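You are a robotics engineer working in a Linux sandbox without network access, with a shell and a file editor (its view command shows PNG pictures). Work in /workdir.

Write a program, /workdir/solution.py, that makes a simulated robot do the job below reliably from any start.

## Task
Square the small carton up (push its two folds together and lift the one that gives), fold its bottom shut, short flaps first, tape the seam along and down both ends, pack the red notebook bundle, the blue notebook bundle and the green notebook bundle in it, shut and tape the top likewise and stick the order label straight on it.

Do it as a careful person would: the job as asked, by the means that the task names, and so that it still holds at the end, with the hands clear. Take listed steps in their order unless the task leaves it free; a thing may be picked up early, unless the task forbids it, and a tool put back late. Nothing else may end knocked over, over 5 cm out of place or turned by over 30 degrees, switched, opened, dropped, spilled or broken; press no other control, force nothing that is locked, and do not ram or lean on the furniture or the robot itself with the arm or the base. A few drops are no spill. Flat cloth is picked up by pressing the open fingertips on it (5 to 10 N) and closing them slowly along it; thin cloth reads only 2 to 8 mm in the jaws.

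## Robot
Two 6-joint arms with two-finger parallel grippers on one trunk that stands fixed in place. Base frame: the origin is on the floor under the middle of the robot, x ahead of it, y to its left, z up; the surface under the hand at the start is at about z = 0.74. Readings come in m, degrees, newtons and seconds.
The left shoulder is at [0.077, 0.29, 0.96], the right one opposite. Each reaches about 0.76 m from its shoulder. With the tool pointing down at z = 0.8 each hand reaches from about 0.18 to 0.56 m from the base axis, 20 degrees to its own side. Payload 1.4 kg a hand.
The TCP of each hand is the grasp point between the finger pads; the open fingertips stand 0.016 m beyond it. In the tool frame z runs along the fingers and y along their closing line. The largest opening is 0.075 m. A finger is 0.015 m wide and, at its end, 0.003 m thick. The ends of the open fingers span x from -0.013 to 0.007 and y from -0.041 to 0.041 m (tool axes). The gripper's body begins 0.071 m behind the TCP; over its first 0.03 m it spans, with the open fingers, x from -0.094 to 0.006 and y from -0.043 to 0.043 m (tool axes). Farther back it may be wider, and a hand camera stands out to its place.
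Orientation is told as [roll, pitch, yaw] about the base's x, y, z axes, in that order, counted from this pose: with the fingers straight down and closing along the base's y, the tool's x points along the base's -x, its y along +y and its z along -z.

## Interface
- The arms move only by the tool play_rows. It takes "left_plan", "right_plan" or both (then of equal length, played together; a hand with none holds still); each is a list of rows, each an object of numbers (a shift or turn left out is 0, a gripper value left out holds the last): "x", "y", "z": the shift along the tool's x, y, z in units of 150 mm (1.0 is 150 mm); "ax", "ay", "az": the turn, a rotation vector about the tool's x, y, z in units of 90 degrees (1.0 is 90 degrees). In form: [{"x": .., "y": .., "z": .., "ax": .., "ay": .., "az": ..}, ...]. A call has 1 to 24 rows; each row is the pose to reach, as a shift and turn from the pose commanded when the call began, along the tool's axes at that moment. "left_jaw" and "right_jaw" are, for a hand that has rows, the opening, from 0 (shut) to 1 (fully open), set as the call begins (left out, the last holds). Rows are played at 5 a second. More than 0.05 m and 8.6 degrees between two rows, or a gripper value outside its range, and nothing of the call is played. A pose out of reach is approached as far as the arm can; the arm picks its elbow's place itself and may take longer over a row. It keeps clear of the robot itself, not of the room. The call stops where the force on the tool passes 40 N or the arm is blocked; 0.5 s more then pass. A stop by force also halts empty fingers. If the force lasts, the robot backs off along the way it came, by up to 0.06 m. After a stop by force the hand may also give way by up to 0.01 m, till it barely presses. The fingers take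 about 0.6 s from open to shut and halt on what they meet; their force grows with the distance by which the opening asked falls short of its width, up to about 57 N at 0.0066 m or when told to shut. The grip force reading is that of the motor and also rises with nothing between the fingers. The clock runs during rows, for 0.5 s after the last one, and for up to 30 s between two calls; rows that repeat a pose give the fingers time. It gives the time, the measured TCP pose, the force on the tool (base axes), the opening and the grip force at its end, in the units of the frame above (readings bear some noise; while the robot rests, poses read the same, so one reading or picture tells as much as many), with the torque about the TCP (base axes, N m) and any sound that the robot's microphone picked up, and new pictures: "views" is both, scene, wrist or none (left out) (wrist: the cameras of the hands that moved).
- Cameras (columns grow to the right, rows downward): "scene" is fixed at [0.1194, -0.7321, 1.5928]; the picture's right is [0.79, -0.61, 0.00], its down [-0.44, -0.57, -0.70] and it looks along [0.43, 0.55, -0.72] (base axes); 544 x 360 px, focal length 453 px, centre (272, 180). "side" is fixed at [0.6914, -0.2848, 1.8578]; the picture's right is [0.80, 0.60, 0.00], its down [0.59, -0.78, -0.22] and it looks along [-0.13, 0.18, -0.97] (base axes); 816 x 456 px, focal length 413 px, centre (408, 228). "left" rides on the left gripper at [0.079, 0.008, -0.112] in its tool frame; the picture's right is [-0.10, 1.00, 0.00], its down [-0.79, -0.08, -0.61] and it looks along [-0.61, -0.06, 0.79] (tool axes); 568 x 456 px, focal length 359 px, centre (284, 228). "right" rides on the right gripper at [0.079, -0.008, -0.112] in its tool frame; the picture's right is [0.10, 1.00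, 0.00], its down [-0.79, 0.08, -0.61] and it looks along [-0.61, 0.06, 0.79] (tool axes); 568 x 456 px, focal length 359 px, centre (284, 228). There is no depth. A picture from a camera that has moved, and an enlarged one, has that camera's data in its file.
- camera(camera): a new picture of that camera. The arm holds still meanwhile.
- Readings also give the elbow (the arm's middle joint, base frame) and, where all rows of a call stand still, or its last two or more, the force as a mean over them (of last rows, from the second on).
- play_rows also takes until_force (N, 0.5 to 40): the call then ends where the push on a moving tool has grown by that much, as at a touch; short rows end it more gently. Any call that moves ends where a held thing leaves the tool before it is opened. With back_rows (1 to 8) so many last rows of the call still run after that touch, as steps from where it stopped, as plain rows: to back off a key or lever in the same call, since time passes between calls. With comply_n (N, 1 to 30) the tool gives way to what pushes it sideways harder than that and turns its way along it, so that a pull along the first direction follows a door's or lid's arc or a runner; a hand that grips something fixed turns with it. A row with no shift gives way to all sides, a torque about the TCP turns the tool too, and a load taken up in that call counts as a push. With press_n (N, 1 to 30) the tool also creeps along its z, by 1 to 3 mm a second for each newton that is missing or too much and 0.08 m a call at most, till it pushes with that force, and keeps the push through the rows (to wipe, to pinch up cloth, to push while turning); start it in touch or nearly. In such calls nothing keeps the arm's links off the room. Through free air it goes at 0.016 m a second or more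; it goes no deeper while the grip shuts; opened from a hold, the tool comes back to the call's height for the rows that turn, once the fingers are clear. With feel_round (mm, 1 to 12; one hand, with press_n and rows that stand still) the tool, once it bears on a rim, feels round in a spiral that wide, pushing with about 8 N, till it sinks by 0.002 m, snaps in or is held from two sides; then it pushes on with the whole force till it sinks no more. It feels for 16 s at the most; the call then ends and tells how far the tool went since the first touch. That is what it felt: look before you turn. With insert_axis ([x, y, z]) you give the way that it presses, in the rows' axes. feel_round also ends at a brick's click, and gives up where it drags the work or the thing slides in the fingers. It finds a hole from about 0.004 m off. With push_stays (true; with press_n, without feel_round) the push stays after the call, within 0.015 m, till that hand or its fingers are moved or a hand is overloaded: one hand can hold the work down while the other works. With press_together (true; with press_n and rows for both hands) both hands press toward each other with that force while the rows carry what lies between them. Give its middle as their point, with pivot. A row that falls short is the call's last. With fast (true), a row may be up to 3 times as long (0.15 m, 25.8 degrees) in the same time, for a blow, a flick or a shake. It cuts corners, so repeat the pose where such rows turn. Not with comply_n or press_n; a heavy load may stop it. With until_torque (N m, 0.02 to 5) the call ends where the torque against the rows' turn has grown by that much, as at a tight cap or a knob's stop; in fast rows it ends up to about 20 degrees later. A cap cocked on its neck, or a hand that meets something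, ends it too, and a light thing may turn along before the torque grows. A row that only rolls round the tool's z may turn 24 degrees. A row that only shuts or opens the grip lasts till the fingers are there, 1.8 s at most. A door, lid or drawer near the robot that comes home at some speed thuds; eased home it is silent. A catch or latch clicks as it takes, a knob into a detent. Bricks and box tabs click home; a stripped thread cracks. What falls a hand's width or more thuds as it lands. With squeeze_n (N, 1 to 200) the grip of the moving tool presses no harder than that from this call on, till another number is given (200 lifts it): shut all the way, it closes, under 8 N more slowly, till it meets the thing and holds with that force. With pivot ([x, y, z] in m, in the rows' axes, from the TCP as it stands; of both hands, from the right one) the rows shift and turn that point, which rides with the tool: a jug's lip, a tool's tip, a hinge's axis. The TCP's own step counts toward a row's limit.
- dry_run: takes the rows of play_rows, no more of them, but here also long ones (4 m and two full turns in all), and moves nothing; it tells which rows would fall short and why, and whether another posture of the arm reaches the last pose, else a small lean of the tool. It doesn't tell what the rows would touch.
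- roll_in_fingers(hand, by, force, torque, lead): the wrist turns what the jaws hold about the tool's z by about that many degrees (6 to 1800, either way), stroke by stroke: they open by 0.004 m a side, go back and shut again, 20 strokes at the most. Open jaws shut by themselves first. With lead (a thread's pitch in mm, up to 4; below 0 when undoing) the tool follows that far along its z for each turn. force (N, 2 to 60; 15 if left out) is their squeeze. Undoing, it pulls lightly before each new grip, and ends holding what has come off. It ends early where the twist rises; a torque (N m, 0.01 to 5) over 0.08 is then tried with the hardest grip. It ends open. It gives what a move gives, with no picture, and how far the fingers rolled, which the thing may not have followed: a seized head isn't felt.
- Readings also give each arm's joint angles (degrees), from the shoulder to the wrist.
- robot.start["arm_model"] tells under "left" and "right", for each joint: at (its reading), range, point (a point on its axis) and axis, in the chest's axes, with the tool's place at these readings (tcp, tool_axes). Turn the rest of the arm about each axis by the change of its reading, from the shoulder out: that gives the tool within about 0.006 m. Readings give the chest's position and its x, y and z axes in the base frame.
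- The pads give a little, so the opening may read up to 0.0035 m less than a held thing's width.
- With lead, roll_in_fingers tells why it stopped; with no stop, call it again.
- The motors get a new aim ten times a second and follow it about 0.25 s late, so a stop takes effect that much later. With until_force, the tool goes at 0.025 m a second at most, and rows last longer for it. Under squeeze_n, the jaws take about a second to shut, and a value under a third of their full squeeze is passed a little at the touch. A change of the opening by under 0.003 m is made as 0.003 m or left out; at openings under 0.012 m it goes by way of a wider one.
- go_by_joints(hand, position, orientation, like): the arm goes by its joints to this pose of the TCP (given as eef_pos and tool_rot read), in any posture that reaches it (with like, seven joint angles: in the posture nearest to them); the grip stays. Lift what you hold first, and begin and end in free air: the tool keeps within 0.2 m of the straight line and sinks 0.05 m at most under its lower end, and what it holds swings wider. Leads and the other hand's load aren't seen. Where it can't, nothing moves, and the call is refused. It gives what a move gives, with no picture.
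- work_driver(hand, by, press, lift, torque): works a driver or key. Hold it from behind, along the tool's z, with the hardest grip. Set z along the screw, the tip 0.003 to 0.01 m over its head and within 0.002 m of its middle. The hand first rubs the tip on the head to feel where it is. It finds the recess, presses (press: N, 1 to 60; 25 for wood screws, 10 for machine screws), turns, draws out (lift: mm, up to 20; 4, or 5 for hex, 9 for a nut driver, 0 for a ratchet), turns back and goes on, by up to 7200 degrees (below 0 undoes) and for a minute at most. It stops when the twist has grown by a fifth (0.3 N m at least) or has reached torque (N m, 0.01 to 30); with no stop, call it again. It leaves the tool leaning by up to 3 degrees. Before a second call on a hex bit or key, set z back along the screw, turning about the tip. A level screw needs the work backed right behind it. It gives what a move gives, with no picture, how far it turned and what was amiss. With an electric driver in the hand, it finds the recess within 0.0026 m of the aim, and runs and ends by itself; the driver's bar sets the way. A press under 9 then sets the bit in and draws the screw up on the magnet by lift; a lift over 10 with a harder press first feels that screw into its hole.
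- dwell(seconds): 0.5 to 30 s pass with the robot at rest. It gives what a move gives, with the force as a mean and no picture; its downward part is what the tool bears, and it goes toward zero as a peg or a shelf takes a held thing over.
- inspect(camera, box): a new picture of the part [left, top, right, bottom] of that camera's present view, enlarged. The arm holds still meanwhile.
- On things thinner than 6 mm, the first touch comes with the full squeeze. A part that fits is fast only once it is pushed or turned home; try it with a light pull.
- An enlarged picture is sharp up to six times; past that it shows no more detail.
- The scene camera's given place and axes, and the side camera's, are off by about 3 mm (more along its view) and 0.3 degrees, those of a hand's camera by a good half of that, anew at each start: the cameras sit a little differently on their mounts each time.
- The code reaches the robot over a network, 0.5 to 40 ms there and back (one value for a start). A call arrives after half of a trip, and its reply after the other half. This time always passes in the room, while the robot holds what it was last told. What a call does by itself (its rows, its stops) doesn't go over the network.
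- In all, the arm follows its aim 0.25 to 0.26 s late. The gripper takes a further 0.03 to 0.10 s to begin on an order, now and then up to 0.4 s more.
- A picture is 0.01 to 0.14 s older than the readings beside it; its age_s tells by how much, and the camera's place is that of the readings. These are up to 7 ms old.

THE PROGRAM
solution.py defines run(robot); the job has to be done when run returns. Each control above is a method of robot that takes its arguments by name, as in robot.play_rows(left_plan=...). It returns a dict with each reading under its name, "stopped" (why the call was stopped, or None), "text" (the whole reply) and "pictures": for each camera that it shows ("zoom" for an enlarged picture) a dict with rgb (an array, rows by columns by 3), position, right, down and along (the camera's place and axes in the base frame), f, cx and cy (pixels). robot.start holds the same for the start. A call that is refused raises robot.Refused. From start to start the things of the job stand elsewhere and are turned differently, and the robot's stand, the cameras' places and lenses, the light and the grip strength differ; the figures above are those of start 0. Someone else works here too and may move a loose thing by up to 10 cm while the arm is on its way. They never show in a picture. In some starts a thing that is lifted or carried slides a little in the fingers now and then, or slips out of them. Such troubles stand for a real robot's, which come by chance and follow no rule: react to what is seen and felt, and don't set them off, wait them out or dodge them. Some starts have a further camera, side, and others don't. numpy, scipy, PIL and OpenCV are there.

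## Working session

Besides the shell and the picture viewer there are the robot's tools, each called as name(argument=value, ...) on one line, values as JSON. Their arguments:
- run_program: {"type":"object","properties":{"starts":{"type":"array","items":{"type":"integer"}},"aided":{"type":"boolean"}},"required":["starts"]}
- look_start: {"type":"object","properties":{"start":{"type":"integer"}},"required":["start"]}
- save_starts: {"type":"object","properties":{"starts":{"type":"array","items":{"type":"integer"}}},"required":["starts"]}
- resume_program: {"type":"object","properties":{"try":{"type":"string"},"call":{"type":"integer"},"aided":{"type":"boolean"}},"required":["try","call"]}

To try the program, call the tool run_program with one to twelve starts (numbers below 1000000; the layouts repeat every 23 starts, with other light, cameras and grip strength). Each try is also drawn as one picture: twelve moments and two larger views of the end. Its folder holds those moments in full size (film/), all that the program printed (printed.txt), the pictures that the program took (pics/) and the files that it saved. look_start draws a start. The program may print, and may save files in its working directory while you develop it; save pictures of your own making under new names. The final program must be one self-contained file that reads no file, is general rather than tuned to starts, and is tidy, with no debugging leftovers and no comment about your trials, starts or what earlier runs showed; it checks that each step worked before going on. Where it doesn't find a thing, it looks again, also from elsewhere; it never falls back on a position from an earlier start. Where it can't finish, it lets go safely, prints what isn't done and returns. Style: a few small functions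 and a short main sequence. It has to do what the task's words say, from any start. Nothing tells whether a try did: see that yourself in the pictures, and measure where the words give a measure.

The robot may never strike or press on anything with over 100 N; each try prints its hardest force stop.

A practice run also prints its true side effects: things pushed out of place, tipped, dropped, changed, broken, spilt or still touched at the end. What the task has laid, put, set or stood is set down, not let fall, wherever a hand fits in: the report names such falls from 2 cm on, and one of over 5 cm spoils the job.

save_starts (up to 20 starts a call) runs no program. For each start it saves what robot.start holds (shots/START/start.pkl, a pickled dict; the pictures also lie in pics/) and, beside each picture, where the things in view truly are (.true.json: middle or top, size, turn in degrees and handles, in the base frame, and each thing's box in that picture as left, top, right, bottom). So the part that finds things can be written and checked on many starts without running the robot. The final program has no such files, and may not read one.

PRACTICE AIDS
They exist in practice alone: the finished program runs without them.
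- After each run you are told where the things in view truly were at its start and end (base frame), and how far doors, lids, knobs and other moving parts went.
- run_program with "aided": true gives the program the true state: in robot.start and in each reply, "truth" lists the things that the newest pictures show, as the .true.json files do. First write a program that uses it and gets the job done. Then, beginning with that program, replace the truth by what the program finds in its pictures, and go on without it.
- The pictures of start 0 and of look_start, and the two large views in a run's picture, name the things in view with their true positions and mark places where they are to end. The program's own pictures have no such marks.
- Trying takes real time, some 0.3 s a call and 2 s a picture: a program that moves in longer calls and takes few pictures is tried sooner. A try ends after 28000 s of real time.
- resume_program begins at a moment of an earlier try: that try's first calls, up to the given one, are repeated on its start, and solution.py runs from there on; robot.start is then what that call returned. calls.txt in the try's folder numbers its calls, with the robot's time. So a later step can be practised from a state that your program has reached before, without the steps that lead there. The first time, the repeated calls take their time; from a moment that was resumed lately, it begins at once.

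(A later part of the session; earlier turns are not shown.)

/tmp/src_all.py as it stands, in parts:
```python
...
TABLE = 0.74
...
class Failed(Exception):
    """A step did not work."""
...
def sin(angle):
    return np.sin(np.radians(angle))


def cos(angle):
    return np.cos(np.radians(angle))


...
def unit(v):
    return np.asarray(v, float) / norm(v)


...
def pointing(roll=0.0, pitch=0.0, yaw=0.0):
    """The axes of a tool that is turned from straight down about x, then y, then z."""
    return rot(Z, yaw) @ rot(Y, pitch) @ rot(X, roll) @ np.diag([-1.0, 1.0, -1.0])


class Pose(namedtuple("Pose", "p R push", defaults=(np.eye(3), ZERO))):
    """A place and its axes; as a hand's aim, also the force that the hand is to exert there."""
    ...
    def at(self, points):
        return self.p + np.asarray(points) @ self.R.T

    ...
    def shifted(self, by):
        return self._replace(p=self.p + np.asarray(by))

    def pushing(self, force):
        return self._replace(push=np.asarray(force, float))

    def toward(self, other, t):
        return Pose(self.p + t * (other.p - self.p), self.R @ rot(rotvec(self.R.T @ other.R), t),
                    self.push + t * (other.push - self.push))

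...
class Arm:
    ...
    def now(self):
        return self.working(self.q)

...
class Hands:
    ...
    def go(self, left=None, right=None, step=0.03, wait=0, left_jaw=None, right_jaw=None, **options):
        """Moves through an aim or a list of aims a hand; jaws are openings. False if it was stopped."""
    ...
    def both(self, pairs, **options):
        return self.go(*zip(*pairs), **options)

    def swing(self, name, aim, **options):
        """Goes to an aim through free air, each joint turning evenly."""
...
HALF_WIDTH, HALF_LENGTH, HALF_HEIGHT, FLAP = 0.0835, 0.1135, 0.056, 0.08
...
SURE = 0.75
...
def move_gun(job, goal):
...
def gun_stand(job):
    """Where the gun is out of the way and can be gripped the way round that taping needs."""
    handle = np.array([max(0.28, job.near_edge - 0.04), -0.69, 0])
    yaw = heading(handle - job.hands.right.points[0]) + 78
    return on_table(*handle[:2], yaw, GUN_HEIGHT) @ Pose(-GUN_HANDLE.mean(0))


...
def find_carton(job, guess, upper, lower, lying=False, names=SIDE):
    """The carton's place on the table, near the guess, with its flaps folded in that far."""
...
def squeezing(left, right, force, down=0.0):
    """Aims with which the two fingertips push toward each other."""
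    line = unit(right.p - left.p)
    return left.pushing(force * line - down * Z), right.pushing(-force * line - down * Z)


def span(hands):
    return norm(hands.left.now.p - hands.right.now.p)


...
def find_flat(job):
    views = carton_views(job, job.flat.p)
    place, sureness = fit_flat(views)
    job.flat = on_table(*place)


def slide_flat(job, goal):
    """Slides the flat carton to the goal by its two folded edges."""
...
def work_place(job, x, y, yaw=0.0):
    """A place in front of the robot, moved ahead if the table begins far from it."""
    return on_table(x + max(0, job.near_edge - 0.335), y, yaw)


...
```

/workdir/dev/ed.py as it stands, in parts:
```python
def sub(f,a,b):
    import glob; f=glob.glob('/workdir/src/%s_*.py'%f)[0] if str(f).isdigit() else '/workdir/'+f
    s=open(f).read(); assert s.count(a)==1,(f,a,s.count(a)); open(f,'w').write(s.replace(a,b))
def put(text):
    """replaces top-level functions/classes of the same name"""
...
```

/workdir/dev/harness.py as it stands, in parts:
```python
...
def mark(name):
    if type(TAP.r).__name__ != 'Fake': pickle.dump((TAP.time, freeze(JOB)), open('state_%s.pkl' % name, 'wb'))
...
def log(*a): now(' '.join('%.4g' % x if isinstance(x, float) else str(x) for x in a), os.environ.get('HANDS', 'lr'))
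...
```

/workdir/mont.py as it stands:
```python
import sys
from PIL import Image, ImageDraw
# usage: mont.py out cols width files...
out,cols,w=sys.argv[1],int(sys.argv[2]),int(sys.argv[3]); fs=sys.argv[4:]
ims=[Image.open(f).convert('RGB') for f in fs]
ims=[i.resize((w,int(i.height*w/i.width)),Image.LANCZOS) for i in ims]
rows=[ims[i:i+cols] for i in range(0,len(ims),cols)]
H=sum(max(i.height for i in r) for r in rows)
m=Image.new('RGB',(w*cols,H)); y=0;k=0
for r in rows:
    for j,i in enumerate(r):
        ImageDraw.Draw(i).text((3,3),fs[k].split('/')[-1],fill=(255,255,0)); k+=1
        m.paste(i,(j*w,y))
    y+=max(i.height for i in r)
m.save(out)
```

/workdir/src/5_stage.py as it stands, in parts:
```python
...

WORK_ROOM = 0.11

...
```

```bash
cd /workdir && cat src/6_carton.py; cat /tmp/body.py; cat dev/b.py; cat dev/harness.py
```

```text
# ---------------------------------------------------------------- making up the carton

LYING = rot(Y, -90)


def carton_views(job, middle, names=SIDE):
    """Views of the carton from the given hands, each from its own side, and from the fixed cameras."""
    places = {"left": np.array([0.27, min(middle[1] + 0.3, 0.2), 1.17]), "right": np.array([0.24, middle[1] - 0.3, 1.17])}
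    return [job.eyes.look(name, places[name], middle) for name in names] + job.eyes.enlarged(middle, 0.24)


def find_carton(job, guess, upper, lower, lying=False, names=SIDE):
    """The carton's place on the table, near the guess, with its flaps folded in that far."""
    height = HALF_WIDTH if lying else HALF_HEIGHT + FLAP * cos(lower)

    def shape(x, y, yaw, skew):
        middle = on_table(x, y, yaw, height * cos(skew * lying)) @ Pose(ZERO, LYING if lying else np.eye(3))
        return middle.at(carton_plates(skew, upper, lower))

    views = carton_views(job, on_table(*guess.p[:2], 0, height).p, names)
    guesses = [*guess.p[:2], guess.yaw, 0] + block(*[(-0.08, -0.04, 0, 0.04, 0.08)] * 2, (-15, 0, 15), (0,))
    values, sureness = fit_shape(views, [view.shows(CARD) for view in views], shape, guesses, (0.01, 0.01, 4, 4))
    job.carton, job.skew = on_table(*values[:3]), values[3]
    return sureness


def squeezing(left, right, force, down=0.0):
    """Aims with which the two fingertips push toward each other."""
    line = unit(right.p - left.p)
    return left.pushing(force * line - down * Z), right.pushing(-force * line - down * Z)


def span(hands):
    return norm(hands.left.now.p - hands.right.now.p)


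def touch_folds(job, left, right, force, gap=0.004):
    """Brings both hands down on the table beside the flat carton and squeezes it.

    The gap between the right hand's fingers sets how high its leading fingertip meets the fold.
    """
    hands, along = job.hands, job.flat.R[:, 1]
    hands.swing("left", left.shifted(0.13 * Z), left_jaw=0)
    hands.swing("right", right.shifted(0.13 * Z), right_jaw=gap)
    hands.go(left.shifted(0.02 * Z), right.shifted(0.02 * Z))
    left, right = (aim.shifted(-0.003 * Z).pushing(-1.5 * Z) for aim in (left, right))
    hands.both([(left, right), (left.shifted(-0.015 * along), right.shifted(0.03 * along))], step=0.006)
    left, right = left._replace(p=hands.left.now.p), right._replace(p=hands.right.now.p)
    hands.go(*squeezing(left, right, force, down=1))
    return left, right


def find_flat(job):
    views = carton_views(job, job.flat.p)
    place, sureness = fit_flat(views)
    job.flat = on_table(*place)


def slide_flat(job, goal):
    """Slides the flat carton to the goal by its two folded edges."""
    def easiest(name, x):
        aims = [Pose(job.flat.at([x, SIDE[name] * 0.207, 0]), pointing(-SIDE[name] * roll, pitch, job.flat.yaw / 2 + yaw))
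                for roll, yaw, pitch in product((30, 20), (0, 20, -20), (0, -15, -30))]
        return min(((awkwardness(job, name, aim), aim) for aim in aims), key=lambda choice: choice[0])

    find_flat(job)
    choices = min(([easiest(name, x) for name in SIDE] for x in (-0.02, -0.09)), key=lambda pair: pair[0][0] + pair[1][0])
    left, right = touch_folds(job, choices[0][1], choices[1][1], 4)
    log('slide', span(job.hands), [c[0] for c in choices])
    left = goal @ Pose(job.flat.local(left.p), pointing(-30))
    right = goal @ Pose(job.flat.local(right.p), pointing(30))
    job.hands.go(*squeezing(left, right, 4), step=0.012)
    log('slid', span(job.hands))
    job.hands.both([(left.shifted([0, 0.015, up]), right.shifted([0, -0.015, up])) for up in (0, 0.13)])
    job.flat = goal


def open_up(job, place, bend):
    """Pushes the folds together, lifts the one that gives, and bends the carton past square at that place."""
    hands = job.hands
    left, right = touch_folds(job, job.flat @ Pose(0.207 * Y, pointing(-32, -12)), job.flat @ Pose(-0.21 * Y, pointing(45, 0, -20)), 7)
    slack = span(hands) - 0.38

    def opened(where, angle, force, lift=0.0, roll=52):
        foot = where.at([0, HALF_LENGTH, left.p[2] - TABLE + lift])
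        diagonal = where.R @ [0, -0.22 - 0.16 * cos(angle), 0.16 * sin(angle)]
        return squeezing(Pose(foot, where.R @ pointing(-roll, -12)),
                         Pose(foot + diagonal + slack * unit(diagonal), where.R @ pointing(45, 0, -20)), force)

    def angle():
        return np.degrees(np.arccos(np.clip(((span(hands) - slack) ** 2 - 0.074) / 0.0704, -1, 1)))

    log('slack', slack, left.p, right.p)
    for force in (9, 14, 18, 21, 24):
        hands.go(*squeezing(left, right.shifted(job.flat.R @ [0, 0.002, 0.04]), force), step=0.006)
        log(force, angle())
        if angle() > 32:
            break
    start = job.flat @ Pose(0.08 * Y)
    hands.both([opened(start, 45, 11, roll=32), opened(start.toward(place, 0.3), 65, 9, 0.012, roll=32), opened(place, 85, 8, 0.012)], step=0.012)
    log(85, angle())
    asked = 95
    for _ in range(4):
        hands.go(*opened(place, asked, 7), step=0.01)
        log(asked, angle())
        if angle() > bend - 2:
            break
        asked += bend - angle()
    hands.both([opened(place, 96, 3), opened(place, 88, 0)], step=0.01)
    hands.go(*(arm.aim @ Pose(-0.04 * Z) for arm in (hands.left, hands.right)), step=0.01)
    hands.go(hands.left.aim.shifted([0, 0.03, 0.2]), hands.right.aim.shifted([0, -0.03, 0.06]))
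    log('free')


def roll_carton(job, edge, goal, axle, turn, pitches):
    """Holds the end walls between two fingertips and tips the carton about an edge, which slides to the goal meanwhile.

    axle: where the fingertips hold it, from the edge; pitches: those of the hands at the start and at the end.
    """
    hands = job.hands

    def held(t, force, gap=0.0, lift=0.0, down=0.0):
        base = edge.toward(goal, min(1, t / 0.7))
        middle = base @ Pose(rot(Y, turn * t) @ axle + lift * Z)
        pitch = np.interp(t, (0, 0.72, 1), (pitches[0], 0.08 * pitches[0] + 0.92 * pitches[1], pitches[1]))
        return squeezing(Pose(middle.at((HALF_LENGTH + gap) * Y), pointing(-35, pitch, base.yaw)),
                         Pose(middle.at((-HALF_LENGTH - gap) * Y), pointing(35, pitch, min(base.yaw, 10))), force, down)

    for name, aim in zip(SIDE, held(0, 0, 0.07, 0.25 - axle[2])):
        hands.swing(name, aim, **{name + "_jaw": 0})
    hands.both([held(0, 0, 0.06, 0.04), held(0, 0, 0.025)])
    hands.both([held(0, 0), held(0, 6)], step=0.008)
    log('axle', span(hands))
    hands.both([held(t, 6, lift=0.006) for t in np.linspace(0.05, 0.72, 8)], step=0.012)
    log('65')
    hands.both([held(t, 6, down=2) for t in np.linspace(0.78, 1, 5)], step=0.012)
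    log('90')
    hands.both([held(1, 0), held(1, 0, 0.03)], step=0.008)
    hands.both([held(1, 0, 0.06, 0.03), held(1, 0, 0.07, 0.25 - (rot(Y, turn) @ axle)[2])])


def work_place(job, x, y, yaw=0.0):
    """A place in front of the robot, moved ahead if the table begins far from it."""
    return on_table(x + max(0, job.near_edge - 0.335), y, yaw)


def square_up(job):
    place = work_place(job, 0.40, -0.21)
    gun_first = job.flat.p[1] > place.p[1] - 0.03
    if gun_first:
        move_gun(job, gun_stand(job))
    slide_flat(job, place)
    if not gun_first:
        move_gun(job, gun_stand(job))
    mark('slid')
    find_flat(job)
    place = work_place(job, 0.43, -0.24)
    open_up(job, place, 107)
    find_carton(job, place, (0, 0, 0, 0), 0, lying=True)


def stand_upside_down(job):
    place = work_place(job, 0.385, -0.12)
    roll_carton(job, job.carton @ Pose((HALF_HEIGHT + FLAP) * X), place @ Pose(-HALF_WIDTH * X), np.array([-0.17, 0, 0.092]), 90, (-68, -8))
    find_carton(job, place, (0, 0, 0, 0), 0)
def body(job):
    hands=job.hands; find_flat(job)
    for gap in GAPS:
        left, right = touch_folds(job, job.flat @ Pose(0.207 * Y-.015*X, pointing(-32, 0, 15)), job.flat @ Pose(-0.213 * Y-.015*X, pointing(45, 0, -20)), 6, gap/1e3)
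        log('gap', gap, hands.right.width, hands.left.width, span(hands), *[rotvec(a.now.R@a.aim.R.T).round() for a in (hands.left,hands.right)])
        for force in (8, 12, 16):
            hands.go(*squeezing(left, right.shifted(job.flat.R @ [0, 0.002, 0.035]), force), step=0.006)
            print(force, '%.4f'%span(hands), tr('small carton left wall')['now'], tr('small carton back wall')['now'])
            if tr('small carton back wall')['now']<174: return
        hands.go(*squeezing(left, right, 5), step=.01); hands.go(*squeezing(left, right, 0))
        hands.both([(left.pushing(ZERO).shifted([0, 0.015, up]), right.pushing(ZERO).shifted([0, -0.015, up])) for up in (0, 0.13)])
        job.flat=job.flat._replace(p=np.r_[(left.p+right.p)[:2]/2+[.015,0],.74])
"""b.py [run mark] < body : writes the dev solution.py and runs the kinematic stand-in (env START, V, NOFAKE)"""
import sys,glob,pickle,os,subprocess
res=None; st=os.environ.get('START','2')
if len(sys.argv)>1:
    d=glob.glob('/workdir/runs/'+sys.argv[1]+('*' if '_' not in sys.argv[1] else ''))[0]; st=d.split('start')[1]; res=d+'/state_%s.pkl'%(sys.argv[2] if len(sys.argv)>2 else 'end')
    t=pickle.load(open(res,'rb'))[0]; L=[l.split() for l in open(d+'/calls.txt') if l[0].isdigit()]
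    print('resume',os.path.basename(d),[l[0] for l in L if float(l[1])<=t+.15][-1])
src=''.join(open(f).read() for f in sorted(glob.glob('/workdir/src/*.py')))
open('/workdir/solution.py','w').write(src+open('/workdir/dev/harness.py').read()+'RESUME = %r\n'%res+sys.stdin.read())
if not os.environ.get('NOFAKE'): subprocess.run(['python3','/workdir/dev/fake2.py',str(int(st)%23)])

# ======== dev harness ========
import pickle, glob, os, sys, traceback
np.set_printoptions(precision=3, suppress=True, linewidth=170)
class Tap:
    """passes calls on, keeps the last reply and the truth"""
    def __init__(s, robot): s.r = robot; s.start = robot.start; s.Refused = robot.Refused; s.last = robot.start; s.truth = {}; s.eat(robot.start)
    def eat(s, r):
        s.last = r; s.fresh = r.get('truth') or []; s.time = r.get('time', vars(s).get('time', 0))
        for t in s.fresh: s.truth[t['name']] = t
        for k in r:
            if 'reach' in k or 'leant' in k or k == 'heard' or 'stopped in' in k: print('  NOTE %.0f' % s.time, k, str(r[k])[:110])
    def __getattr__(s, k):
        def call(**kw): r = getattr(s.r, k)(**kw); s.eat(r); return r
        return call
    def __reduce__(s): return (str, ('robot',))
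def hinges(T): return ' '.join(''.join(w[0] if w != 'back' else 'k' for w in t['name'].split()[2:]) + '=%d' % t['now'] for t in sorted(T, key=lambda t: t['name']) if 'now' in t and abs(t['now']) > 2.9 and 'right wall' not in t['name'] and 'back wall' not in t['name'])
def tr(name): return TAP.truth.get(name)
def true_carton():
    T = {t['name']: t for t in TAP.fresh}
    for a, b in (('small carton left wall', 'small carton right wall'), ('small carton', 'small carton back wall')):
        if a in T and b in T: return (np.array(T[a]['centre']) + T[b]['centre']) / 2
def now(tag='', hands=''):
    t = next((t for t in TAP.fresh if t['name'] == 'small carton'), None)
    print(tag, hinges(TAP.fresh), true_carton(), t and (t['yaw'] + 90, t['tilt']), *['%s %s e%s F%s' % (h[0], JOB.hands[h].now.p, ((JOB.hands[h].now.p - JOB.hands[h].aim.p) * 1e3).round(), JOB.hands[h].force.round()) for h in SIDE if h[0] in hands])
def snap(P, rad=.2, cam='side'):
    v = JOB.eyes.view(cam, JOB.eyes.fixed[cam]); m, k = v.pixels(np.array(P)), v.f * rad / norm(P - v.pose.p)
    TAP.inspect(camera=cam, box=np.clip([m - k, m + k], 0, v.light.shape[::-1]).astype(int).ravel().tolist())
def run(robot):
    global TAP, JOB
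    TAP = Tap(robot)
    if RESUME:
        JOB = loadjob(RESUME); JOB.hands.robot = JOB.eyes.robot = TAP
    else: JOB = Job(TAP)
    try: body(JOB)
    except Failed as e: print('FAILED', e, [f.name for f in traceback.extract_tb(e.__traceback__)][2:])
    mark('end')
def freeze(o):
    if isinstance(o, Pose): return {'__c': 'Pose', 'v': tuple(o)}
    if isinstance(o, Tap): return None
    if type(o).__name__ in ('Job', 'Hands', 'Eyes', 'Arm', 'View'): return {'__c': type(o).__name__, 'v': {k: freeze(v) for k, v in vars(o).items() if not (k == 'hands' and type(o).__name__ == 'Eyes')}}
    if isinstance(o, dict): return {k: freeze(v) for k, v in o.items()}
    return type(o)(map(freeze, o)) if type(o) in (list, tuple) else o
def thaw(o):
    if isinstance(o, dict) and '__c' in o:
        if o['__c'] == 'Pose': return Pose(*o['v'])
        x = object.__new__(globals()[o['__c']]); vars(x).update(thaw(o['v'])); return x
    if isinstance(o, dict): return {k: thaw(v) for k, v in o.items()}
    return type(o)(map(thaw, o)) if type(o) in (list, tuple) else o
def mark(name):
    if type(TAP.r).__name__ != 'Fake': pickle.dump((TAP.time, freeze(JOB)), open('state_%s.pkl' % name, 'wb'))
def loadjob(f):
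    job = thaw(pickle.load(open(f, 'rb'))[1]); job.eyes.hands = job.hands; return job
# --
def log(*a): now(' '.join('%.4g' % x if isinstance(x, float) else str(x) for x in a), os.environ.get('HANDS', 'lr'))
def spy(name, tell):
    f = globals()[name]
    def g(*a, **k): r = f(*a, **k); print(' ', name, '%.0fs' % TAP.time, *tell(r, *a)); return r
    globals()[name] = g
Arm.adrift = False
def pp(P): return '(%.3f %.3f %.1f)' % (*P.p[:2], P.yaw)
spy('seek', lambda r, *a: (a[5], pp(r)))
spy('fit_flat', lambda r, *a: r)
spy('calibrate', lambda r, *a: r)
spy('find_carton', lambda r, *a: (pp(JOB.carton), 'skew %.1f sure %.2f' % (JOB.skew, r), 'true', true_carton(), [t['yaw'] + 90 for t in TAP.fresh if t['name'] == 'small carton'], hinges(TAP.fresh)))
def obstacles(job): return {k: v for k, v in dict(feeder=(job.label, FEEDER), gun=(job.gun, GUN_ROLL), **{c: (p, BUNDLE) for c, p in job.bundles.items()}).items() if v[0] is not None}
```

```bash
cd /workdir && for f in short long long2 tapehead turn stubs fake2 ed; do echo "#### $f"; cat dev/$f.py; done; echo '### all.sh'; cat dev/all.sh; cat last.sh; grep -n "def " dev/base.py
```

```text
#### short
def run(robot):
    b = Bot(robot); c = np.array([.381, -.105, .928]); P = (.4, -.12, .93); u = rot(Z, 0) @ Y
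    def fl(a, F, r=.06, t=45):
        out = []
        for h, s in (('left', 1), ('right', -1)):
            p, d = on_flap(c + s * .107 * u, s * u, a, r); out.append(b.loaded(h, at(p, frame(-Z * cs(t) - s * u * sn(t), s * u)), F * d))
        return out
    both(b, [fl(-25, 0)]); both(b, [fl(0, 0)], step=.01); now(b)
    for a in (15, 30, 50, 70, 90, 115):
        both(b, [fl(a - 10, 2), fl(a, 2)], step=.01); now(b, a)
        if a in (30, 115): b.zoom('side', P, .2); b.state()
    both(b, [[up(p, .1) for p in fl(80, 0)]]); now(b); look(b, P=P, cam='side', rad=.2)
#### long
def run(robot):
    b = Bot(robot); c = np.array([.389, -.114, .932]); P = (.4, -.12, .93); u = Y; w = X
    def ori(s, p, t): return rot(u, p) @ frame(-Z * cs(t) - s * u * sn(t), s * u)
    def st(p, jaw, r, a, z, F, tl=55, tr=55):
        return [b.loaded(h, at(c + (.078 - a) * w + s * (.107 - r) * u + z * Z + rot(u, p) @ w * jaw / 2, ori(s, p, t)), -F * Z) for h, s, t in (('left', 1, tl), ('right', -1, tr))]
    both(b, [st(-25, .075, .045, .03, .085, 0, 45, 45), st(-25, .075, .04, .02, .05, 0)], step=.02)
    both(b, [st(-25, .075, .045, .02, -.003, 4), st(-35, .075, .045, .014, 0, 4)], step=.01); now(b, 'down')
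    for p, jaw, r, t in ((-40, .05, .04, 57), (-50, .03, .035, 62), (-55, .012, .025, 72)):
        both(b, [st(p, jaw, r, .008, 0, 3, t)], step=.005, turn=4, left_jaw=jaw / .075, right_jaw=jaw / .075); now(b, p)
    b.move(left=st(-55, .004, .025, .008, .003, 4, 72)[0], right=st(-50, .03, .035, .012, 0, 2)[1], left_jaw=0, right_jaw=.4); now(b, 'pinch')
    b.move(right=st(-45, .03, -.04, .014, 0, 0)[1], step=.015); now(b, 'out'); b.zoom('side', P, .2)
    def fr(a, F, p=-35, t=25): q, d = on_flap(c - .08 * w - .03 * u, -w, a, .062); return b.loaded('right', at(q, ori(-1, p, t)), F * d)
    b.move(right=[up(fr(-25, 0), -.12 * u), fr(-25, 0)], right_jaw=0)
    for a in (20, 50, 90):
        b.move(right=[fr(a - 20, 4), fr(a - 10, 4), fr(a, 4 if a < 90 else 10)], step=.01); now(b, a)
    b.zoom('side', P, .2); b.state()
    b.move(left=st(-50, .03, .025, .012, 0, 2, 72)[0], left_jaw=.4); b.move(left=st(-45, .03, -.04, .014, 0, 0, 72)[0], step=.015); now(b, 'out')
    def bk(a, F, jaw=.075, r=.06): q, d = on_flap(c + .08 * w + .07 * u, w, a, r); return b.loaded('left', at(q - w * jaw / 2, ori(1, 0, 53)), F * d)
    b.move(left=[up(bk(0, 0), .07 * u + .03 * Z), up(bk(0, 0), .005)], left_jaw=1); now(b); b.zoom('side', P, .2)
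    b.move(left=[bk(a, 4) for a in (20, 35, 50, 65)], step=.01); now(b)
    b.move(left=[bk(78, 4, .045), bk(90, 14, .045)], step=.01, left_jaw=.6); now(b)
    b.move(right=up(fr(90, 0), (0, -.12, .06))); now(b); b.state(); b.zoom('side', P, .2)
#### long2
def run(robot):
    b = Bot(robot); c = np.array([.38, -.114, .932]); P = (.4, -.12, .93); u = Y; w = X
    def ori(s, p, t): return rot(u, p) @ frame(-Z * cs(t) - s * u * sn(t), s * u)
    def st(p, jaw, r, a, z, F, tl=55, tr=55):
        return [b.loaded(h, at(c + (.078 - a) * w + s * (.107 - r) * u + z * Z + rot(u, p) @ w * jaw / 2, ori(s, p, t)), -F * Z) for h, s, t in (('left', 1, tl), ('right', -1, tr))]
    L0 = b.cmd['left']
    def fr(x, z, H, D, y=.02):
        q = c + x * w + y * u + z * Z; return b.loaded('left', L0, -H * w, L0[1].T @ (c + y * u - L0[0])), b.loaded('right', at(q, ori(-1, -35, 25)), H * w - D * Z)
    b.move(right=[fr(-.11, .065, 0, 0, -.15)[1], fr(-.11, .065, 0, 0)[1]], right_jaw=0)
    for k in ((-.07, .067, 2, 0), (-.035, .065, 3, 2), (-.005, .048, 2.5, 3), (-.008, .025, 1, 4), (-.02, 0, 0, 10)):
        both(b, [fr(*k)], step=.01); now(b, k)
    b.zoom('side', P, .2); b.state()
    b.move(left=st(-50, .03, .025, .012, 0, 2, 72)[0], left_jaw=.4); b.move(left=st(-45, .03, -.04, .014, 0, 0, 72)[0], step=.015); now(b, 'out')
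    def bk(a, F, jaw=.075, r=.06): q, d = on_flap(c + .08 * w + .075 * u, w, a, r); return b.loaded('left', at(q - w * jaw / 2, ori(1, 0, 56)), F * d)
    b.move(left=[up(bk(0, 0), .07 * u + .03 * Z), up(bk(0, 0), .005)], left_jaw=1); now(b); b.zoom('side', P, .2)
    b.move(left=[bk(a, 4, r=.07) for a in (20, 35, 50, 65)], step=.01); now(b)
    b.move(left=[bk(78, 4, .045), bk(90, 14, .045)], step=.01, left_jaw=.6); now(b)
    b.move(right=[fr(-.03, .04, 0, 0)[1], fr(-.03, .06, 0, 0, -.15)[1]]); now(b); b.state(); b.zoom('side', P, .2)
#### tapehead
def gun_fit(t, G):
    from scipy.optimize import least_squares
    def mk(x): return G[0] + x[:3], Rot.from_rotvec(x[3:]).as_matrix() @ G[1]
    def res(x):
        p, R = mk(x); a = R[:, 0]
        return np.r_[(p + R @ [-.137, .06, 0] - t['centre']) * 1e3, (p + R @ [-.23, .0435, 0] - t['handles'][0]) * 1e3, np.degrees(np.arccos(R[2, 2])) - t['tilt'], 57 * (a[1] * cs(t['yaw']) - a[0] * sn(t['yaw'])), x[3:] * 2]
    return mk(least_squares(res, np.zeros(6)).x)
def run(robot):
    b = Bot(robot); h = 'right'; g = gun_grasp(-1, 20, a=-0.19, deep=0.003)
    c = np.array([.385, -.111, .934]); u = rot(Z, 3) @ Y; off = np.array([.022, 0, 0]); L0 = b.cmd['left']; Q = rot(Z, 3)
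    def W(s, z, lean, H=0, D=0): return gun_cmd(b, gun_pose(c + off + s * u + z * Z, u, lean), g, H * u - D * Z)
    def rep(tag, cam='scene'):
        G = mul(b.pose(h), inv(g)); b.truth = robot.camera(camera='scene')['truth']; t = thing(b.truth, 'red tape gun'); T = gun_fit(t, G) if t else G
        print(tag, 'read', ((G[0] - c - off) @ Q).round(3), 'true', ((T[0] - c) @ Q).round(3), 'n', (T[1][:, 2] @ Q).round(2), 'lean %.0f' % np.degrees(np.arctan2(T[1][2, 1], -T[1][2, 0])), b.force(h), thing(b.truth, 'small carton')['centre'], [t for t in b.truth if 'tape' in t['name'] and 'gun' not in t['name']])
        if cam: b.zoom(cam, G[0] - off, 0.1)
#### turn
def run(robot):
    b = Bot(robot); c = np.array([.43, -.24, .85]); look(b, P=c, cam='side')
    half = np.array([0.004, .115, 0])
    def held(x, z, th, F, gap=0, down=0):
        H = np.array([x, -.249, z]); d = half + gap * Y
        return squeeze(b, H + d, H - d, rot(Y, th) @ rpy(-35, 0, 0), rot(Y, th) @ rpy(35, 0, 0), F, down)
    both(b, [held(.40, .90, -40, 0, .06), held(.394, .835, -68, 0, .03)]); b.state('near')
    both(b, [held(.394, .835, -68, 0), held(.394, .835, -68, 6)], step=.008); b.state('sq'); now(b); look(b, P=c)
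    def arc(a): s, k = np.sin(np.radians(a)), np.cos(np.radians(a)); return -.166 * k + .095 * s, .74 + .166 * s + .095 * k
    both(b, [held(.394 - a / 65 * .02, arc(a)[1] + .005, -68 + a * .85, 6) for a in range(5, 36, 10)], step=.012, turn=4); now(b, '35'); look(b, P=c)
    both(b, [held(.394 - a / 65 * .02, arc(a)[1] + .005, -68 + a * .85, 6) for a in range(45, 66, 10)], step=.012, turn=4); now(b, '65'); look(b, P=c)
    both(b, [held(.374 + arc(a)[0] - arc(65)[0], arc(a)[1], -13 + (a - 65) * .2, 6, down=2) for a in range(70, 91, 5)], step=.012, turn=4); now(b, '90'); b.state(); look(b, P=c)
    x, z = .374 + arc(90)[0] - arc(65)[0], arc(90)[1]
    both(b, [held(x, z, -8, 0), held(x, z, -8, 0, .04)], step=.008); look(b, P=c); look(b, P=c, cam='side')
    print([(t['name'], t['centre']) for t in b.truth if 'wall' in t['name']])
#### stubs
def calibrate(eyes, views, flat): return flat, 0
def circle_views(job, name, target): return []
GUNS={14:(.863,-.605,16),18:(.663,-.456,10),21:(.584,-.587,-7),22:(.713,-.666,21),2:(.615,-.603,10),5:(.628,-.72,-6),9:(.627,-.696,-6)}
def fit_flat(views):
    if JOB.flat: return np.r_[JOB.flat.p[:2],JOB.flat.yaw],1
    T=TAP.start['truth']; t=next(t for t in T if t['name']=='small carton left wall'); b=next(t for t in T if t['name']=='small carton back wall'); u=unit(np.subtract(t['centre'],b['centre']))
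    return np.r_[(t['centre']-.11*u)[:2],heading(u)-90],1
def fit_gun(view):
    t=tr('red tape gun')
    if JOB.gun is not None: return np.r_[JOB.gun.p[:2],JOB.gun.yaw],1
    return np.array(GUNS.get(TAP.r.n) or (np.r_[(t['handles'][0]-rot(Z,t['yaw'])@[-.23,.0435,0])[:2],t['yaw']] if t else GUNS[2])),1
def fit_label(view): t=tr('order label'); return np.r_[t['centre'][:2],t['yaw']+90],1
def fit_bundle(view,c):
    if c in JOB.bundles: return np.r_[JOB.bundles[c].p[:2],JOB.bundles[c].yaw],1
    B=[t for t in TAP.start['truth'] if t['name']=='notebook bundle']+[dict(centre=[.35,.33],yaw=90),dict(centre=[.5,.33],yaw=90)]; t=B[list(BUNDLE_COLOURS).index(c)]; return np.r_[t['centre'][:2],t['yaw']+90],1
def table_edge(views,n,*a): return {14:(.385,.39),22:(.288,.286),9:(.234,.29)}.get(TAP.r.n,(.235,.34))[int(n[1])]
def find_carton(job,guess,upper,lower,lying=False,names=SIDE):
    carton_views(job,on_table(*guess.p[:2],0,.1).p,names); job.carton=on_table(*guess.p[:2],guess.yaw); job.skew=0; return 1
Eyes.take=lambda s,n:None
Eyes.enlarged=lambda s,*a:[]
Hands.grip0=Hands.grip
def grip(s,name,w,**k): return s.grip0(name,w or (.0435 if name=='left' else .021),**k) if 'pick' in [f.name for f in traceback.extract_stack()] else s.grip0(name,w,**k)
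Hands.grip=grip
#### fake2
"""kinematic stand-in for the dev solution.py: fake2.py start..."""
import sys,os,io,contextlib,traceback; sys.path.insert(0,'/workdir/dev')
import lib, numpy as np
S={'__name__':'sol'}; exec(compile(open('/workdir/solution.py').read(),'/workdir/solution.py','exec'),S)
globals().update({k:v for k,v in S.items() if k!='__name__'})
import base
def edges(parts): return np.vstack([((p[:,None]*t+p[None]*(1-t)).reshape(-1,3)) for p in parts for t in (0,.25,.5)])
class Fake:
    class Refused(Exception): pass
    def __init__(s,n):
        s.n=n; s.start=lib.start(n); s.start['truth']=lib.truths(n); s.a={h:Arm(h,s.start) for h in SIDE}; s.q={h:s.a[h].q for h in SIDE}; s.c={h:s.a[h].reading for h in SIDE}; s.w={h:.075 for h in SIDE}; s.t=0; s.warn={}
        if RESUME:
            j=loadjob(RESUME); s.q={h:j.hands[h].told_q for h in SIDE}; s.c={h:j.hands[h].told for h in SIDE}; s.w={h:j.hands[h].width for h in SIDE}; s.a={h:j.hands[h] for h in SIDE}
        s.shown=dict(s.q)
    def note(s,kind,v,extra=''):
        k=(kind,'>'.join(f.name for f in traceback.extract_stack() if 'solution' in f.filename and f.name not in ('run','body','go','play','both','<genexpr>','call','<listcomp>','swing')))
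        ln=[f.lineno for f in traceback.extract_stack() if 'solution' in f.filename and f.name==k[1].split('>')[-1]]
        if k not in s.warn or v>s.warn[k][0]: s.warn[k]=(v,ln,extra)
    def rep(s):
        r={k:v for k,v in s.start.items() if k!='arm_model'}; r['time']=s.t; r['stopped']=None; r['text']=''
        for h in SIDE:
            c=s.a[h].tool(s.shown[h]); r[h+'_eef_pos']=list(c.p); r[h+'_tool_rot']=list(base.to_rpy(c.R)); r[h+'_joint angles']=list(np.insert(s.shown[h],2,0)); r[h+'_width']=s.w[h]
        r['pictures']=dict(r['pictures'],zoom=r['pictures']['scene']); return r
    def play_rows(s,**kw):
        for h in SIDE:
            c0=s.c[h]
            if h+'_jaw' in kw: assert h+'_plan' in kw and 0<=kw[h+'_jaw']<=1; s.w[h]=kw[h+'_jaw']*0.075
            for w in kw.get(h+'_plan',[]):
                c=c0@Pose(np.array([w[k] for k in 'xyz'])*0.15,rot(np.array([w['a'+k] for k in 'xyz']),90)); assert c.steps_to(s.c[h],.05,8.6)<1,'row too long'; s.c[h]=c
        s.t+=.5+.2*len(kw.get('left_plan') or kw['right_plan']); return s.rep()
    def camera(s,**k): return s.rep()
    inspect=dwell=camera
play=Hands.play
def checked(self,orders,options):
    F=self.robot.r; job=S['JOB']
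    for rows in zip(*orders.values()):
        q={h:self[h].aim_q for h in SIDE}
        for arm,o in zip(orders,rows):
            q[arm.name]=o[1]; F.shown[arm.name]=o[1]-arm.error-arm.flex(o[1],o[0].push); a=norm(rotvec(arm.tool(o[1]).R.T@o[0].R))
            if a>4: F.note('relaxed '+arm.name,a,o[1].round())
            a=abs(o[1]-arm.error+arm.lead(o[1],o[0].push)-np.clip(o[1]-arm.error+arm.lead(o[1],o[0].push),*arm.limits.T)).max()
            if a>2: F.note('clipped '+arm.name,a,o[1].round())
        B={}
        for h in SIDE:
            k=type('K',(),{'chain':lambda _,q,a=self[h]:(lambda t,p,x:(t.p,t.R,p,x))(*a.chain(q))})(); w=options.get(h+'_jaw',F.w[h]/.075)*.075; B[h]=base.arm_balls(k,q[h],w)
            if self[h] in orders:
                g=base.box_gap(B[h],base.BODY).min()
                if g<.012: F.note('body '+h,-g*1e3)
                g=(B[h][:,2]-B[h][:,3]).min()-.74
                if g<-.008: F.note('table '+h,-g*1e3)
                if (B[h][:,1]+B[h][:,3]).max()>.5: F.note('shelf',(B[h][:,1]+B[h][:,3]).max())
                for nm,(P,C) in (S['obstacles'](job) if 'obstacles' in S else {}).items():
                    g=(outside(P.local(B[h][:,:3]),C)-B[h][:,3]).min()
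                    if g<.004 and not (self[h].weight or {'pick','set_down'}&{f.name for f in traceback.extract_stack()}): F.note(nm+' '+h,-g*1e3)
        g=base.ball_gap(B['left'],B['right'])
        if g<.012: F.note('arms',-g*1e3)
    return play(self,orders,options)
Hands.play=checked
if os.path.exists('/workdir/dev/stubs.py'): exec(open('/workdir/dev/stubs.py').read(),S)
for n in sys.argv[1:]:
    F=Fake(int(n)); out=io.StringIO()
    try:
        with contextlib.redirect_stdout(out): S['run'](F)
    except Exception as e: print('CRASH',repr(e),[(f.lineno,f.line[:80]) for f in traceback.extract_tb(e.__traceback__)][-3:])
    print('fake',n,'t=%.0f'%F.t,*[l for l in out.getvalue().split('\n') if os.environ.get('V') or 'FAILED' in l],sep='\n' if os.environ.get('V') else ' ')
    for k,v in F.warn.items(): print('   ',*k,'%.3g'%v[0],*v[1:])
#### ed
def sub(f,a,b):
    import glob; f=glob.glob('/workdir/src/%s_*.py'%f)[0] if str(f).isdigit() else '/workdir/'+f
    s=open(f).read(); assert s.count(a)==1,(f,a,s.count(a)); open(f,'w').write(s.replace(a,b))
def put(text):
    """replaces top-level functions/classes of the same name"""
    import glob,re
    for blk in re.split(r'\n\n\n(?=def |class )',text.strip('\n')):
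        name=re.match(r'(?:def|class) (\w+)',blk).group(1); hit=0
        for f in glob.glob('/workdir/src/*.py'):
            s=open(f).read(); m=re.search(r'^(?:def|class) %s\b.*?(?=\n\n\n|\n?\Z)'%name,s,re.S|re.M)
            if m: open(f,'w').write(s[:m.start()]+blk+s[m.end():]); hit=1; last=(f,blk)
        if not hit:
            s=open(last[0]).read(); open(last[0],'w').write(s.replace(last[1],last[1]+'\n\n\n'+blk)); last=(last[0],blk)
def drop(*names):
    import glob,re
    for f in glob.glob('/workdir/src/*.py'):
        s=open(f).read()
        for name in names: s=re.sub(r'\n\n\n(?:def|class) %s\b.*?(?=\n\n\n|\n?\Z)'%name,'',s,flags=re.S)
        open(f,'w').write(s)
### all.sh
#!/bin/bash
# fake check on all layouts, only the lines that differ
cd /workdir; python3 dev/fake2.py $(seq 0 11) > /tmp/fa.txt & python3 dev/fake2.py $(seq 12 22) > /tmp/fb.txt; wait
cat /tmp/fa.txt /tmp/fb.txt | awk '/^fake/{n=$2; if(NF>3)print; next}{k=$1" "$2" "$3; if($1=="arms"||$1=="shelf"){k=$1" "$2;v=$3}else v=$4; if($1=="CRASH")print; else a[k]=a[k]" "n":"int(v)}END{for(k in a)print k, substr(a[k],1,110)}' | cut -c1-230
#!/bin/bash
# montage of the last N pictures of the last run: last.sh cols width N [pattern]
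d=$(ls -d runs/* | sort -V | tail -1); python3 mont.py 2>/dev/null /tmp/m.png ${1:-3} ${2:-544} $(ls $d/pics/*.png | sort -V | grep -v '/000_' | grep -E "${4:-zoom}" | tail -${3:-3})
5:def rpy(r, p, y): return Rot.from_euler('xyz', [r, p, y], degrees=True).as_matrix() @ DOWN
6:def to_rpy(R): return Rot.from_matrix(R @ DOWN.T).as_euler('xyz', degrees=True)
7:def row(p0, R0, p, R):
11:def unit(v): v = np.asarray(v, float); return v / np.linalg.norm(v)
12:def rot(axis, deg): return Rot.from_rotvec(unit(axis) * np.radians(deg)).as_matrix()
14:def frame(z, x):
16:def frame_y(z, y):
19:def skew(a): return np.array([[0, -a[2], a[1]], [a[2], 0, -a[0]], [-a[1], a[0], 0]])
21:    def __init__(s, start, hand):
27:    def chain(s, q):
34:    def fk(s, q): return s.chain(q)[:2]
35:    def ik(s, p, R, q=None, n=40):
45:    def near(s, p, R, q, w=0.02, n=40):
60:def project(c, P):
63:def ray(c, uv):
66:def on_plane(c, uv, z):
68:def slerp(Ra, Rb, t): return Ra @ Rot.from_rotvec(Rot.from_matrix(Ra.T @ Rb).as_rotvec() * t).as_matrix()
69:def angle(Ra, Rb): return np.degrees(Rot.from_matrix(Ra.T @ Rb).magnitude())
72:    def __init__(s, robot):
80:    def pose(s, h): return np.array(s.last[h + '_eef_pos']), rpy(*s.last[h + '_tool_rot'])
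81:    def q(s, h): return np.array(s.last[h + '_joint angles'])[J]
82:    def force(s, h): return np.array(s.last[h + '_force'])
83:    def took(s, r):
88:    def keep(s):
91:    def jump(s, h, p, R, like=None):
96:    def move(s, left=None, right=None, step=0.03, turn=8.0, hold=0, **kw):
124:    def joints(s, h, q, **kw):
127:    def jaw(s, h, width, **kw):
129:    def settle(s, n=2, **goal):
137:    def loaded(s, h, pose, F, tool=(0, 0, 0.014)):
140:    def zoom(s, cam, P, rad):
145:    def state(s, tag='', hands=HANDS):
149:def thing(T, name): return next((t for t in T if t['name'] == name), None)
150:def hinges(T): return ' '.join(''.join(w[0] if w != 'back' else 'k' for w in t['name'].split()[2:]) + '=%d' % t['now'] for t in sorted(T, key=lambda t: t['name']) if 'now' in t)
151:def at(P, R, tool=(0, 0, 0.014)): return (np.asarray(P, float) - R @ np.asarray(tool, float), R)
152:def up(pose, d): return (pose[0] + (np.asarray(d) if np.ndim(d) else d * Z), pose[1])
153:def look(b, tag='', P=(0.43, -0.2, 0.82), rad=0.22, cam='scene'):
158:def hand_balls(w):
166:def arm_balls(k, q, w):
172:def box_gap(B, box):
176:def margin(k, q): return min((q - k.lim[:, 0]).min(), (k.lim[:, 1] - q).min())
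177:def gun_grasp(s, tau, a=-0.205, deep=0.005):
180:def gun_pose(P, d, lean):
184:def mul(A, B): return A[0] + A[1] @ B[0], A[1] @ B[1]
185:def inv(A): return -A[1].T @ A[0], A[1].T
186:def ik_any(k, p, R):
193:def gun_true(T):
195:def gunlook(b, tag, P, rad=0.2, cam='side'):
200:def tip(b, h): p, R = b.pose(h); return p + R @ TIP
201:def span(b): return np.linalg.norm(tip(b, 'left') - tip(b, 'right'))
202:def now(b, tag=''):
204:def squeeze(b, A, C, RL, RR, F, down=0):
206:def both(b, pairs, **kw): return b.move(left=[p[0] for p in pairs], right=[p[1] for p in pairs], **kw)
207:def reach(b, h, T, dz=.05):
209:def gun_at(x, y, yaw): R = rot(Z, yaw); return np.array([x, y, 0.769]) - R @ [-0.23, 0.0435, 0], R
210:def gun_cmd(b, G, g, F=(0, 0, 0), h='right'): return b.loaded(h, b.loaded(h, mul(G, g), (0, 0, 4.0), mul(inv(g), (np.array([-.12, .05, 0]), np.eye(3)))[0]), F, inv(g)[0])
211:def sn(a): return np.sin(np.radians(a))
212:def cs(a): return np.cos(np.radians(a))
213:def on_flap(H, n, a, r, off=.005): return H + r * (cs(a) * Z - sn(a) * n) + off * (sn(a) * Z + cs(a) * n), -(sn(a) * Z + cs(a) * n)
215:def gun_balls(G): return np.c_[G[0] + GUN[:, :3] @ G[1].T, GUN[:, 3]]
216:def ball_gap(A, B): return (np.linalg.norm(A[:, None, :3] - B[None, :, :3], axis=2) - A[:, None, 3] - B[None, :, 3]).min()
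217:def gun_fit(t, G):
219:    def mk(x): return G[0] + x[:3], Rot.from_rotvec(x[3:]).as_matrix() @ G[1]
220:    def res(x):
224:def real(b): return type(b.r).__name__ != 'Fake'
225:def gaps(b, g=None):
```

View /workdir/start0/pics/000_scene.png

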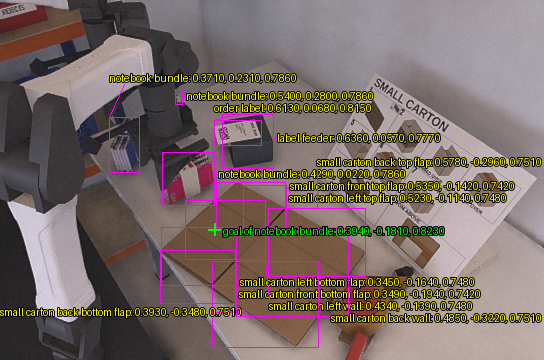

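```bash
cd /workdir && cat runs/055*/printed.txt; ls runs/055*/; cat dev/sq.py; ls runs | tr '\n' ' '
```

```text
  fit_flat 158s [ 0.404 -0.21   3.   ] 0.9526248516388204
gap 8 0.0076 0 0.3953 [-1.  0. -1.] [1. 1. 0.]  [ 0.407 -0.21   0.747] (4.0, 0) l [ 0.371 -0.013  0.747] e[ -3. -10.   2.] F[ 1.  3. -0.] r [ 0.402 -0.407  0.745] e[-2.  6. -0.] F[-4. -2.  1.]
8 0.3948 2.0 178.0
12 0.3925 10.2 169.8
calls.txt
film
film.png
pics
printed.txt
solution.py
state_end.pkl
def run(robot):
    b = Bot(robot); t = thing(b.truth, "small carton"); stage(b); Q = rot(Z, t['yaw'] + 90); u = Q[:, 1]; c = np.array([*t['centre'][:2], .74])
    RL = Q @ rpy(-32, 0, 0); RR = Q @ rpy(45, 0, -20)
    L = at(c + .122 * u, RL); R = at(c - .29 * u, RR)
    b.move(left=up(L, 0.11), right=up(R, 0.12), left_jaw=0, right_jaw=0)
    b.move(left=up(L, 0.02), right=up(R, 0.02))
    b.move(left=up(L, -0.010), right=up(R, -0.010), step=0.01)
    zl, zr = tip(b, 'left')[2], tip(b, 'right')[2]; print(zl, zr)
    look(b, P=c - .08 * u, cam='side')
    g = at(c - .283 * u + (zr - .74 + .004) * Z, RR); b.move(right=g, step=0.01); b.settle(3, right=g)
    b.move(right=up(b.cmd['right'], .034 * u), step=0.005); A, C = tip(b, 'left'), tip(b, 'right')
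    both(b, [squeeze(b, A, C, RL, RR, 7)], step=.006, turn=3); D0 = span(b); A, C = tip(b, 'left'), tip(b, 'right'); print('D0', D0, A, C)
    if D0 < .37 and type(robot).__name__ != 'Fake': return
    for F in (9, 14, 18, 21, 24):
        both(b, [squeeze(b, A, C + .04 * Z + .002 * u, RL, RR, F)], step=.006, turn=3); now(b, 'F%d %.4f' % (F, span(b) - D0))
        if span(b) < D0 - .015: break
    def tube(c, Q, phi, lift, F, tl=52):
        u = Q[:, 1]; A = c + .113 * u + (zl - .74 + lift) * Z; d = -u * (.22 + .16 * np.cos(np.radians(phi))) + Z * .16 * np.sin(np.radians(phi))
        return squeeze(b, A, A + d + unit(d) * (D0 - .38), Q @ rpy(-tl, 0, 0), Q @ rpy(45, 0, -20), F)
    def phi(): return np.degrees(np.arccos(np.clip(((span(b) - D0 + .38) ** 2 - .074) / .0704, -1, 1)))
    both(b, [tube(c, Q, 45, 0, 11, 32), tube(c, Q, 65, .012, 9, 32)], step=.01, turn=3); now(b, '65 %.0f' % phi()); look(b, P=c)
    c = np.array([.43, -.22, .74]); Q = np.eye(3)
    both(b, [tube(c, Q, 85, .012, 8)], step=.015, turn=3); now(b, '85 %.0f' % phi())
    both(b, [tube(c, Q, a, .0, 8) for a in (100, 112)], step=.01, turn=3); now(b, '112 %.0f' % phi()); look(b, P=c)
    for a, F in ((100, 4), (92, 1), (86, 0)): both(b, [tube(c, Q, a, .0, F)], step=.01, turn=3); now(b, '%d %.0f' % (a, phi()))
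    b.move(left=up(b.cmd['left'], (0, .03, .03)), right=up(b.cmd['right'], (0, -.03, .03)), step=.01); look(b, P=c); look(b, P=c, cam='side')
003_start9 004_start9 005_start2 006_start2 007_start2 008_start2 009_start2 010_start2 011_start2 012_start2 013_start2 014_start2 015_start2 016_start2 017_start2 018_start2 019_start2 020_start2 021_start2 022_start2 023_start2 024_start21 025_start21 026_start2 027_start2 028_start2 029_start2 030_start2 031_start2 032_start2 033_start2 034_start2 035_start2 036_start2 037_start2 038_start2 039_start2 040_start2 041_start2 042_start2 043_start2 044_start2 045_start2 046_start2 047_start2 048_start2 049_start2 049_start5 050_start2 050_start25 050_start48 051_start14 051_start18 051_start2 051_start21 051_start22 051_start5 051_start9 052_start5 053_start5 054_start5 055_start5 
```

```bash
cd /workdir && cat > /tmp/e.py <<'EOF'
import sys; sys.path.insert(0,'/workdir/dev')
from ed import *
sub(5,'WORK_ROOM = 0.11','WORK_ROOM = 0.125')
put('''
def touch_folds(job, left, right, force, gap=0.004):
    """Brings both hands down on the table beside the flat carton and squeezes it.

    The gap between the right hand's fingers sets how high its leading fingertip meets the fold.
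    """
    hands, along = job.hands, job.flat.R[:, 1]
    hands.swing("left", left.shifted(0.13 * Z), left_jaw=0)
    hands.swing("right", right.shifted(0.13 * Z), right_jaw=gap)
    hands.go(left.shifted(0.02 * Z), right.shifted(0.02 * Z))
    left, right = (aim.shifted(-0.003 * Z).pushing(-1.5 * Z) for aim in (left, right))
    hands.both([(left, right), (left.shifted(-0.015 * along), right.shifted(0.03 * along))], step=0.006)
    left, right = Pose(hands.left.now.p, left.R), Pose(hands.right.now.p, right.R)
    hands.go(*squeezing(left, right, force, down=1))
    return left, right


def leave_folds(job, left, right):
    job.hands.both([(left.shifted([0, 0.015, up]), right.shifted([0, -0.015, up])) for up in (0, 0.13)])


def open_up(job, gap):
    """Pushes the folds together and lifts the one that gives.

    Tells how much farther apart the fingertips are than the folds; nothing if the carton stayed flat.
    """
    hands, flat = job.hands, job.flat
    left, right = touch_folds(job, flat @ Pose(np.array([-0.015, 0.207, 0]), pointing(-32, 0, 15)),
                              flat @ Pose(np.array([-0.015, -0.213, 0]), pointing(45, 0, -20)), 6, gap)
    shut = span(hands)
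    for force, lift in ((8, 0.035), (12, 0.035), (16, 0.04), (13, 0.08)):
        hands.go(*squeezing(left, right.shifted(flat.R @ [0, 1.5 * lift ** 2, lift]), force), step=0.006)
        log(force, span(hands) - shut)
    if 0.008 < shut - span(hands) < 0.04:
        return shut - 0.382
    hands.go(*squeezing(left, right, 5), step=0.01)
    leave_folds(job, left, right)


def bend_past_square(job, place, slack, bend):
    """Goes on pushing the folds together, on the way to that place, so that the carton springs back to square."""
    hands, height = job.hands, job.hands.left.aim.p[2] - TABLE

    def opened(where, angle, force, lift=0.0, roll=52):
        foot = where.at([-0.015, HALF_LENGTH, height + lift])
        diagonal = where.R @ [0, -0.22 - 0.16 * cos(angle), 0.16 * sin(angle)]
        return squeezing(Pose(foot, where.R @ pointing(-roll, 0, 15)),
                         Pose(foot + diagonal + slack * unit(diagonal), where.R @ pointing(45, 0, -20)), force)

    start = job.flat @ Pose(0.08 * Y)
    hands.both([opened(start, 45, 11, roll=32), opened(start.toward(place, 0.3), 65, 9, 0.012, roll=32),
                opened(place, 85, 8, 0.012)], step=0.012)
    asked = 95
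    for _ in range(4):
        hands.go(*opened(place, asked, 7), step=0.01)
        angle = np.degrees(np.arccos(np.clip(((span(hands) - slack) ** 2 - 0.074) / 0.0704, -1, 1)))
        log(asked, angle)
        if angle > bend - 2:
            break
        asked += min(bend - angle, 12)
    hands.both([opened(place, 96, 3), opened(place, 88, 0)], step=0.01)
    hands.go(*(arm.aim @ Pose(-0.04 * Z) for arm in (hands.left, hands.right)), step=0.01)
    hands.go(hands.left.aim.shifted([0, 0.03, 0.2]), hands.right.aim.shifted([0, -0.03, 0.06]))
    log('free')


def square_up(job):
    place = work_place(job, 0.385, -0.22)
    gun_first = job.flat.p[1] > place.p[1] - 0.03
    if gun_first:
        move_gun(job, gun_stand(job))
    slide_flat(job, place)
    if not gun_first:
        move_gun(job, gun_stand(job))
    mark('slid')
    open_flat(job)


def open_flat(job):
    place = work_place(job, 0.43, -0.24)
    for gap in (0.008, 0.005, 0.009, 0.0065, 0):
        find_flat(job)
        slack = open_up(job, gap)
        if slack is not None:
            bend_past_square(job, place, slack, 107)
            if find_carton(job, place, (0, 0, 0, 0), 0, lying=True) > SURE:
                return
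    raise Failed("the carton would not open")
''')
sub(6,'''    job.hands.both([(left.shifted([0, 0.015, up]), right.shifted([0, -0.015, up])) for up in (0, 0.13)])
    job.flat = goal''','''    leave_folds(job, left, right)
    job.flat = goal''')
EOF
python3 /tmp/e.py; echo "def body(job):
    open_flat(job); mark('open'); stand_upside_down(job)" | python3 dev/b.py 052 slid
```

```text
fake 5 t=130 FAILED the carton would not open ['open_flat']
    table right open_flat>open_up>touch_folds 8.76 [914] 
    table right open_flat>open_up 8.72 [963] 
    table right open_flat>open_up>leave_folds 8.72 [921] 
resume 052_start5 112
```

```bash
cd /workdir && python3 - <<'EOF'
import sys; sys.path.insert(0,'/workdir/dev')
from ed import *
sub(6,'1.5 * lift ** 2','3.3 * lift ** 2')
sub(6,'(13, 0.08)','(12, 0.08)')
sub('dev/fake2.py','g<-.008','g<-.011')
EOF
echo "def body(job):
    open_flat(job); mark('open'); stand_upside_down(job)" | python3 dev/b.py 052 slid
```

```text
fake 5 t=63
    body left stand_upside_down>roll_carton -9.42 [1013] 
    body right stand_upside_down>roll_carton -9.42 [1013] 
resume 052_start5 112
```

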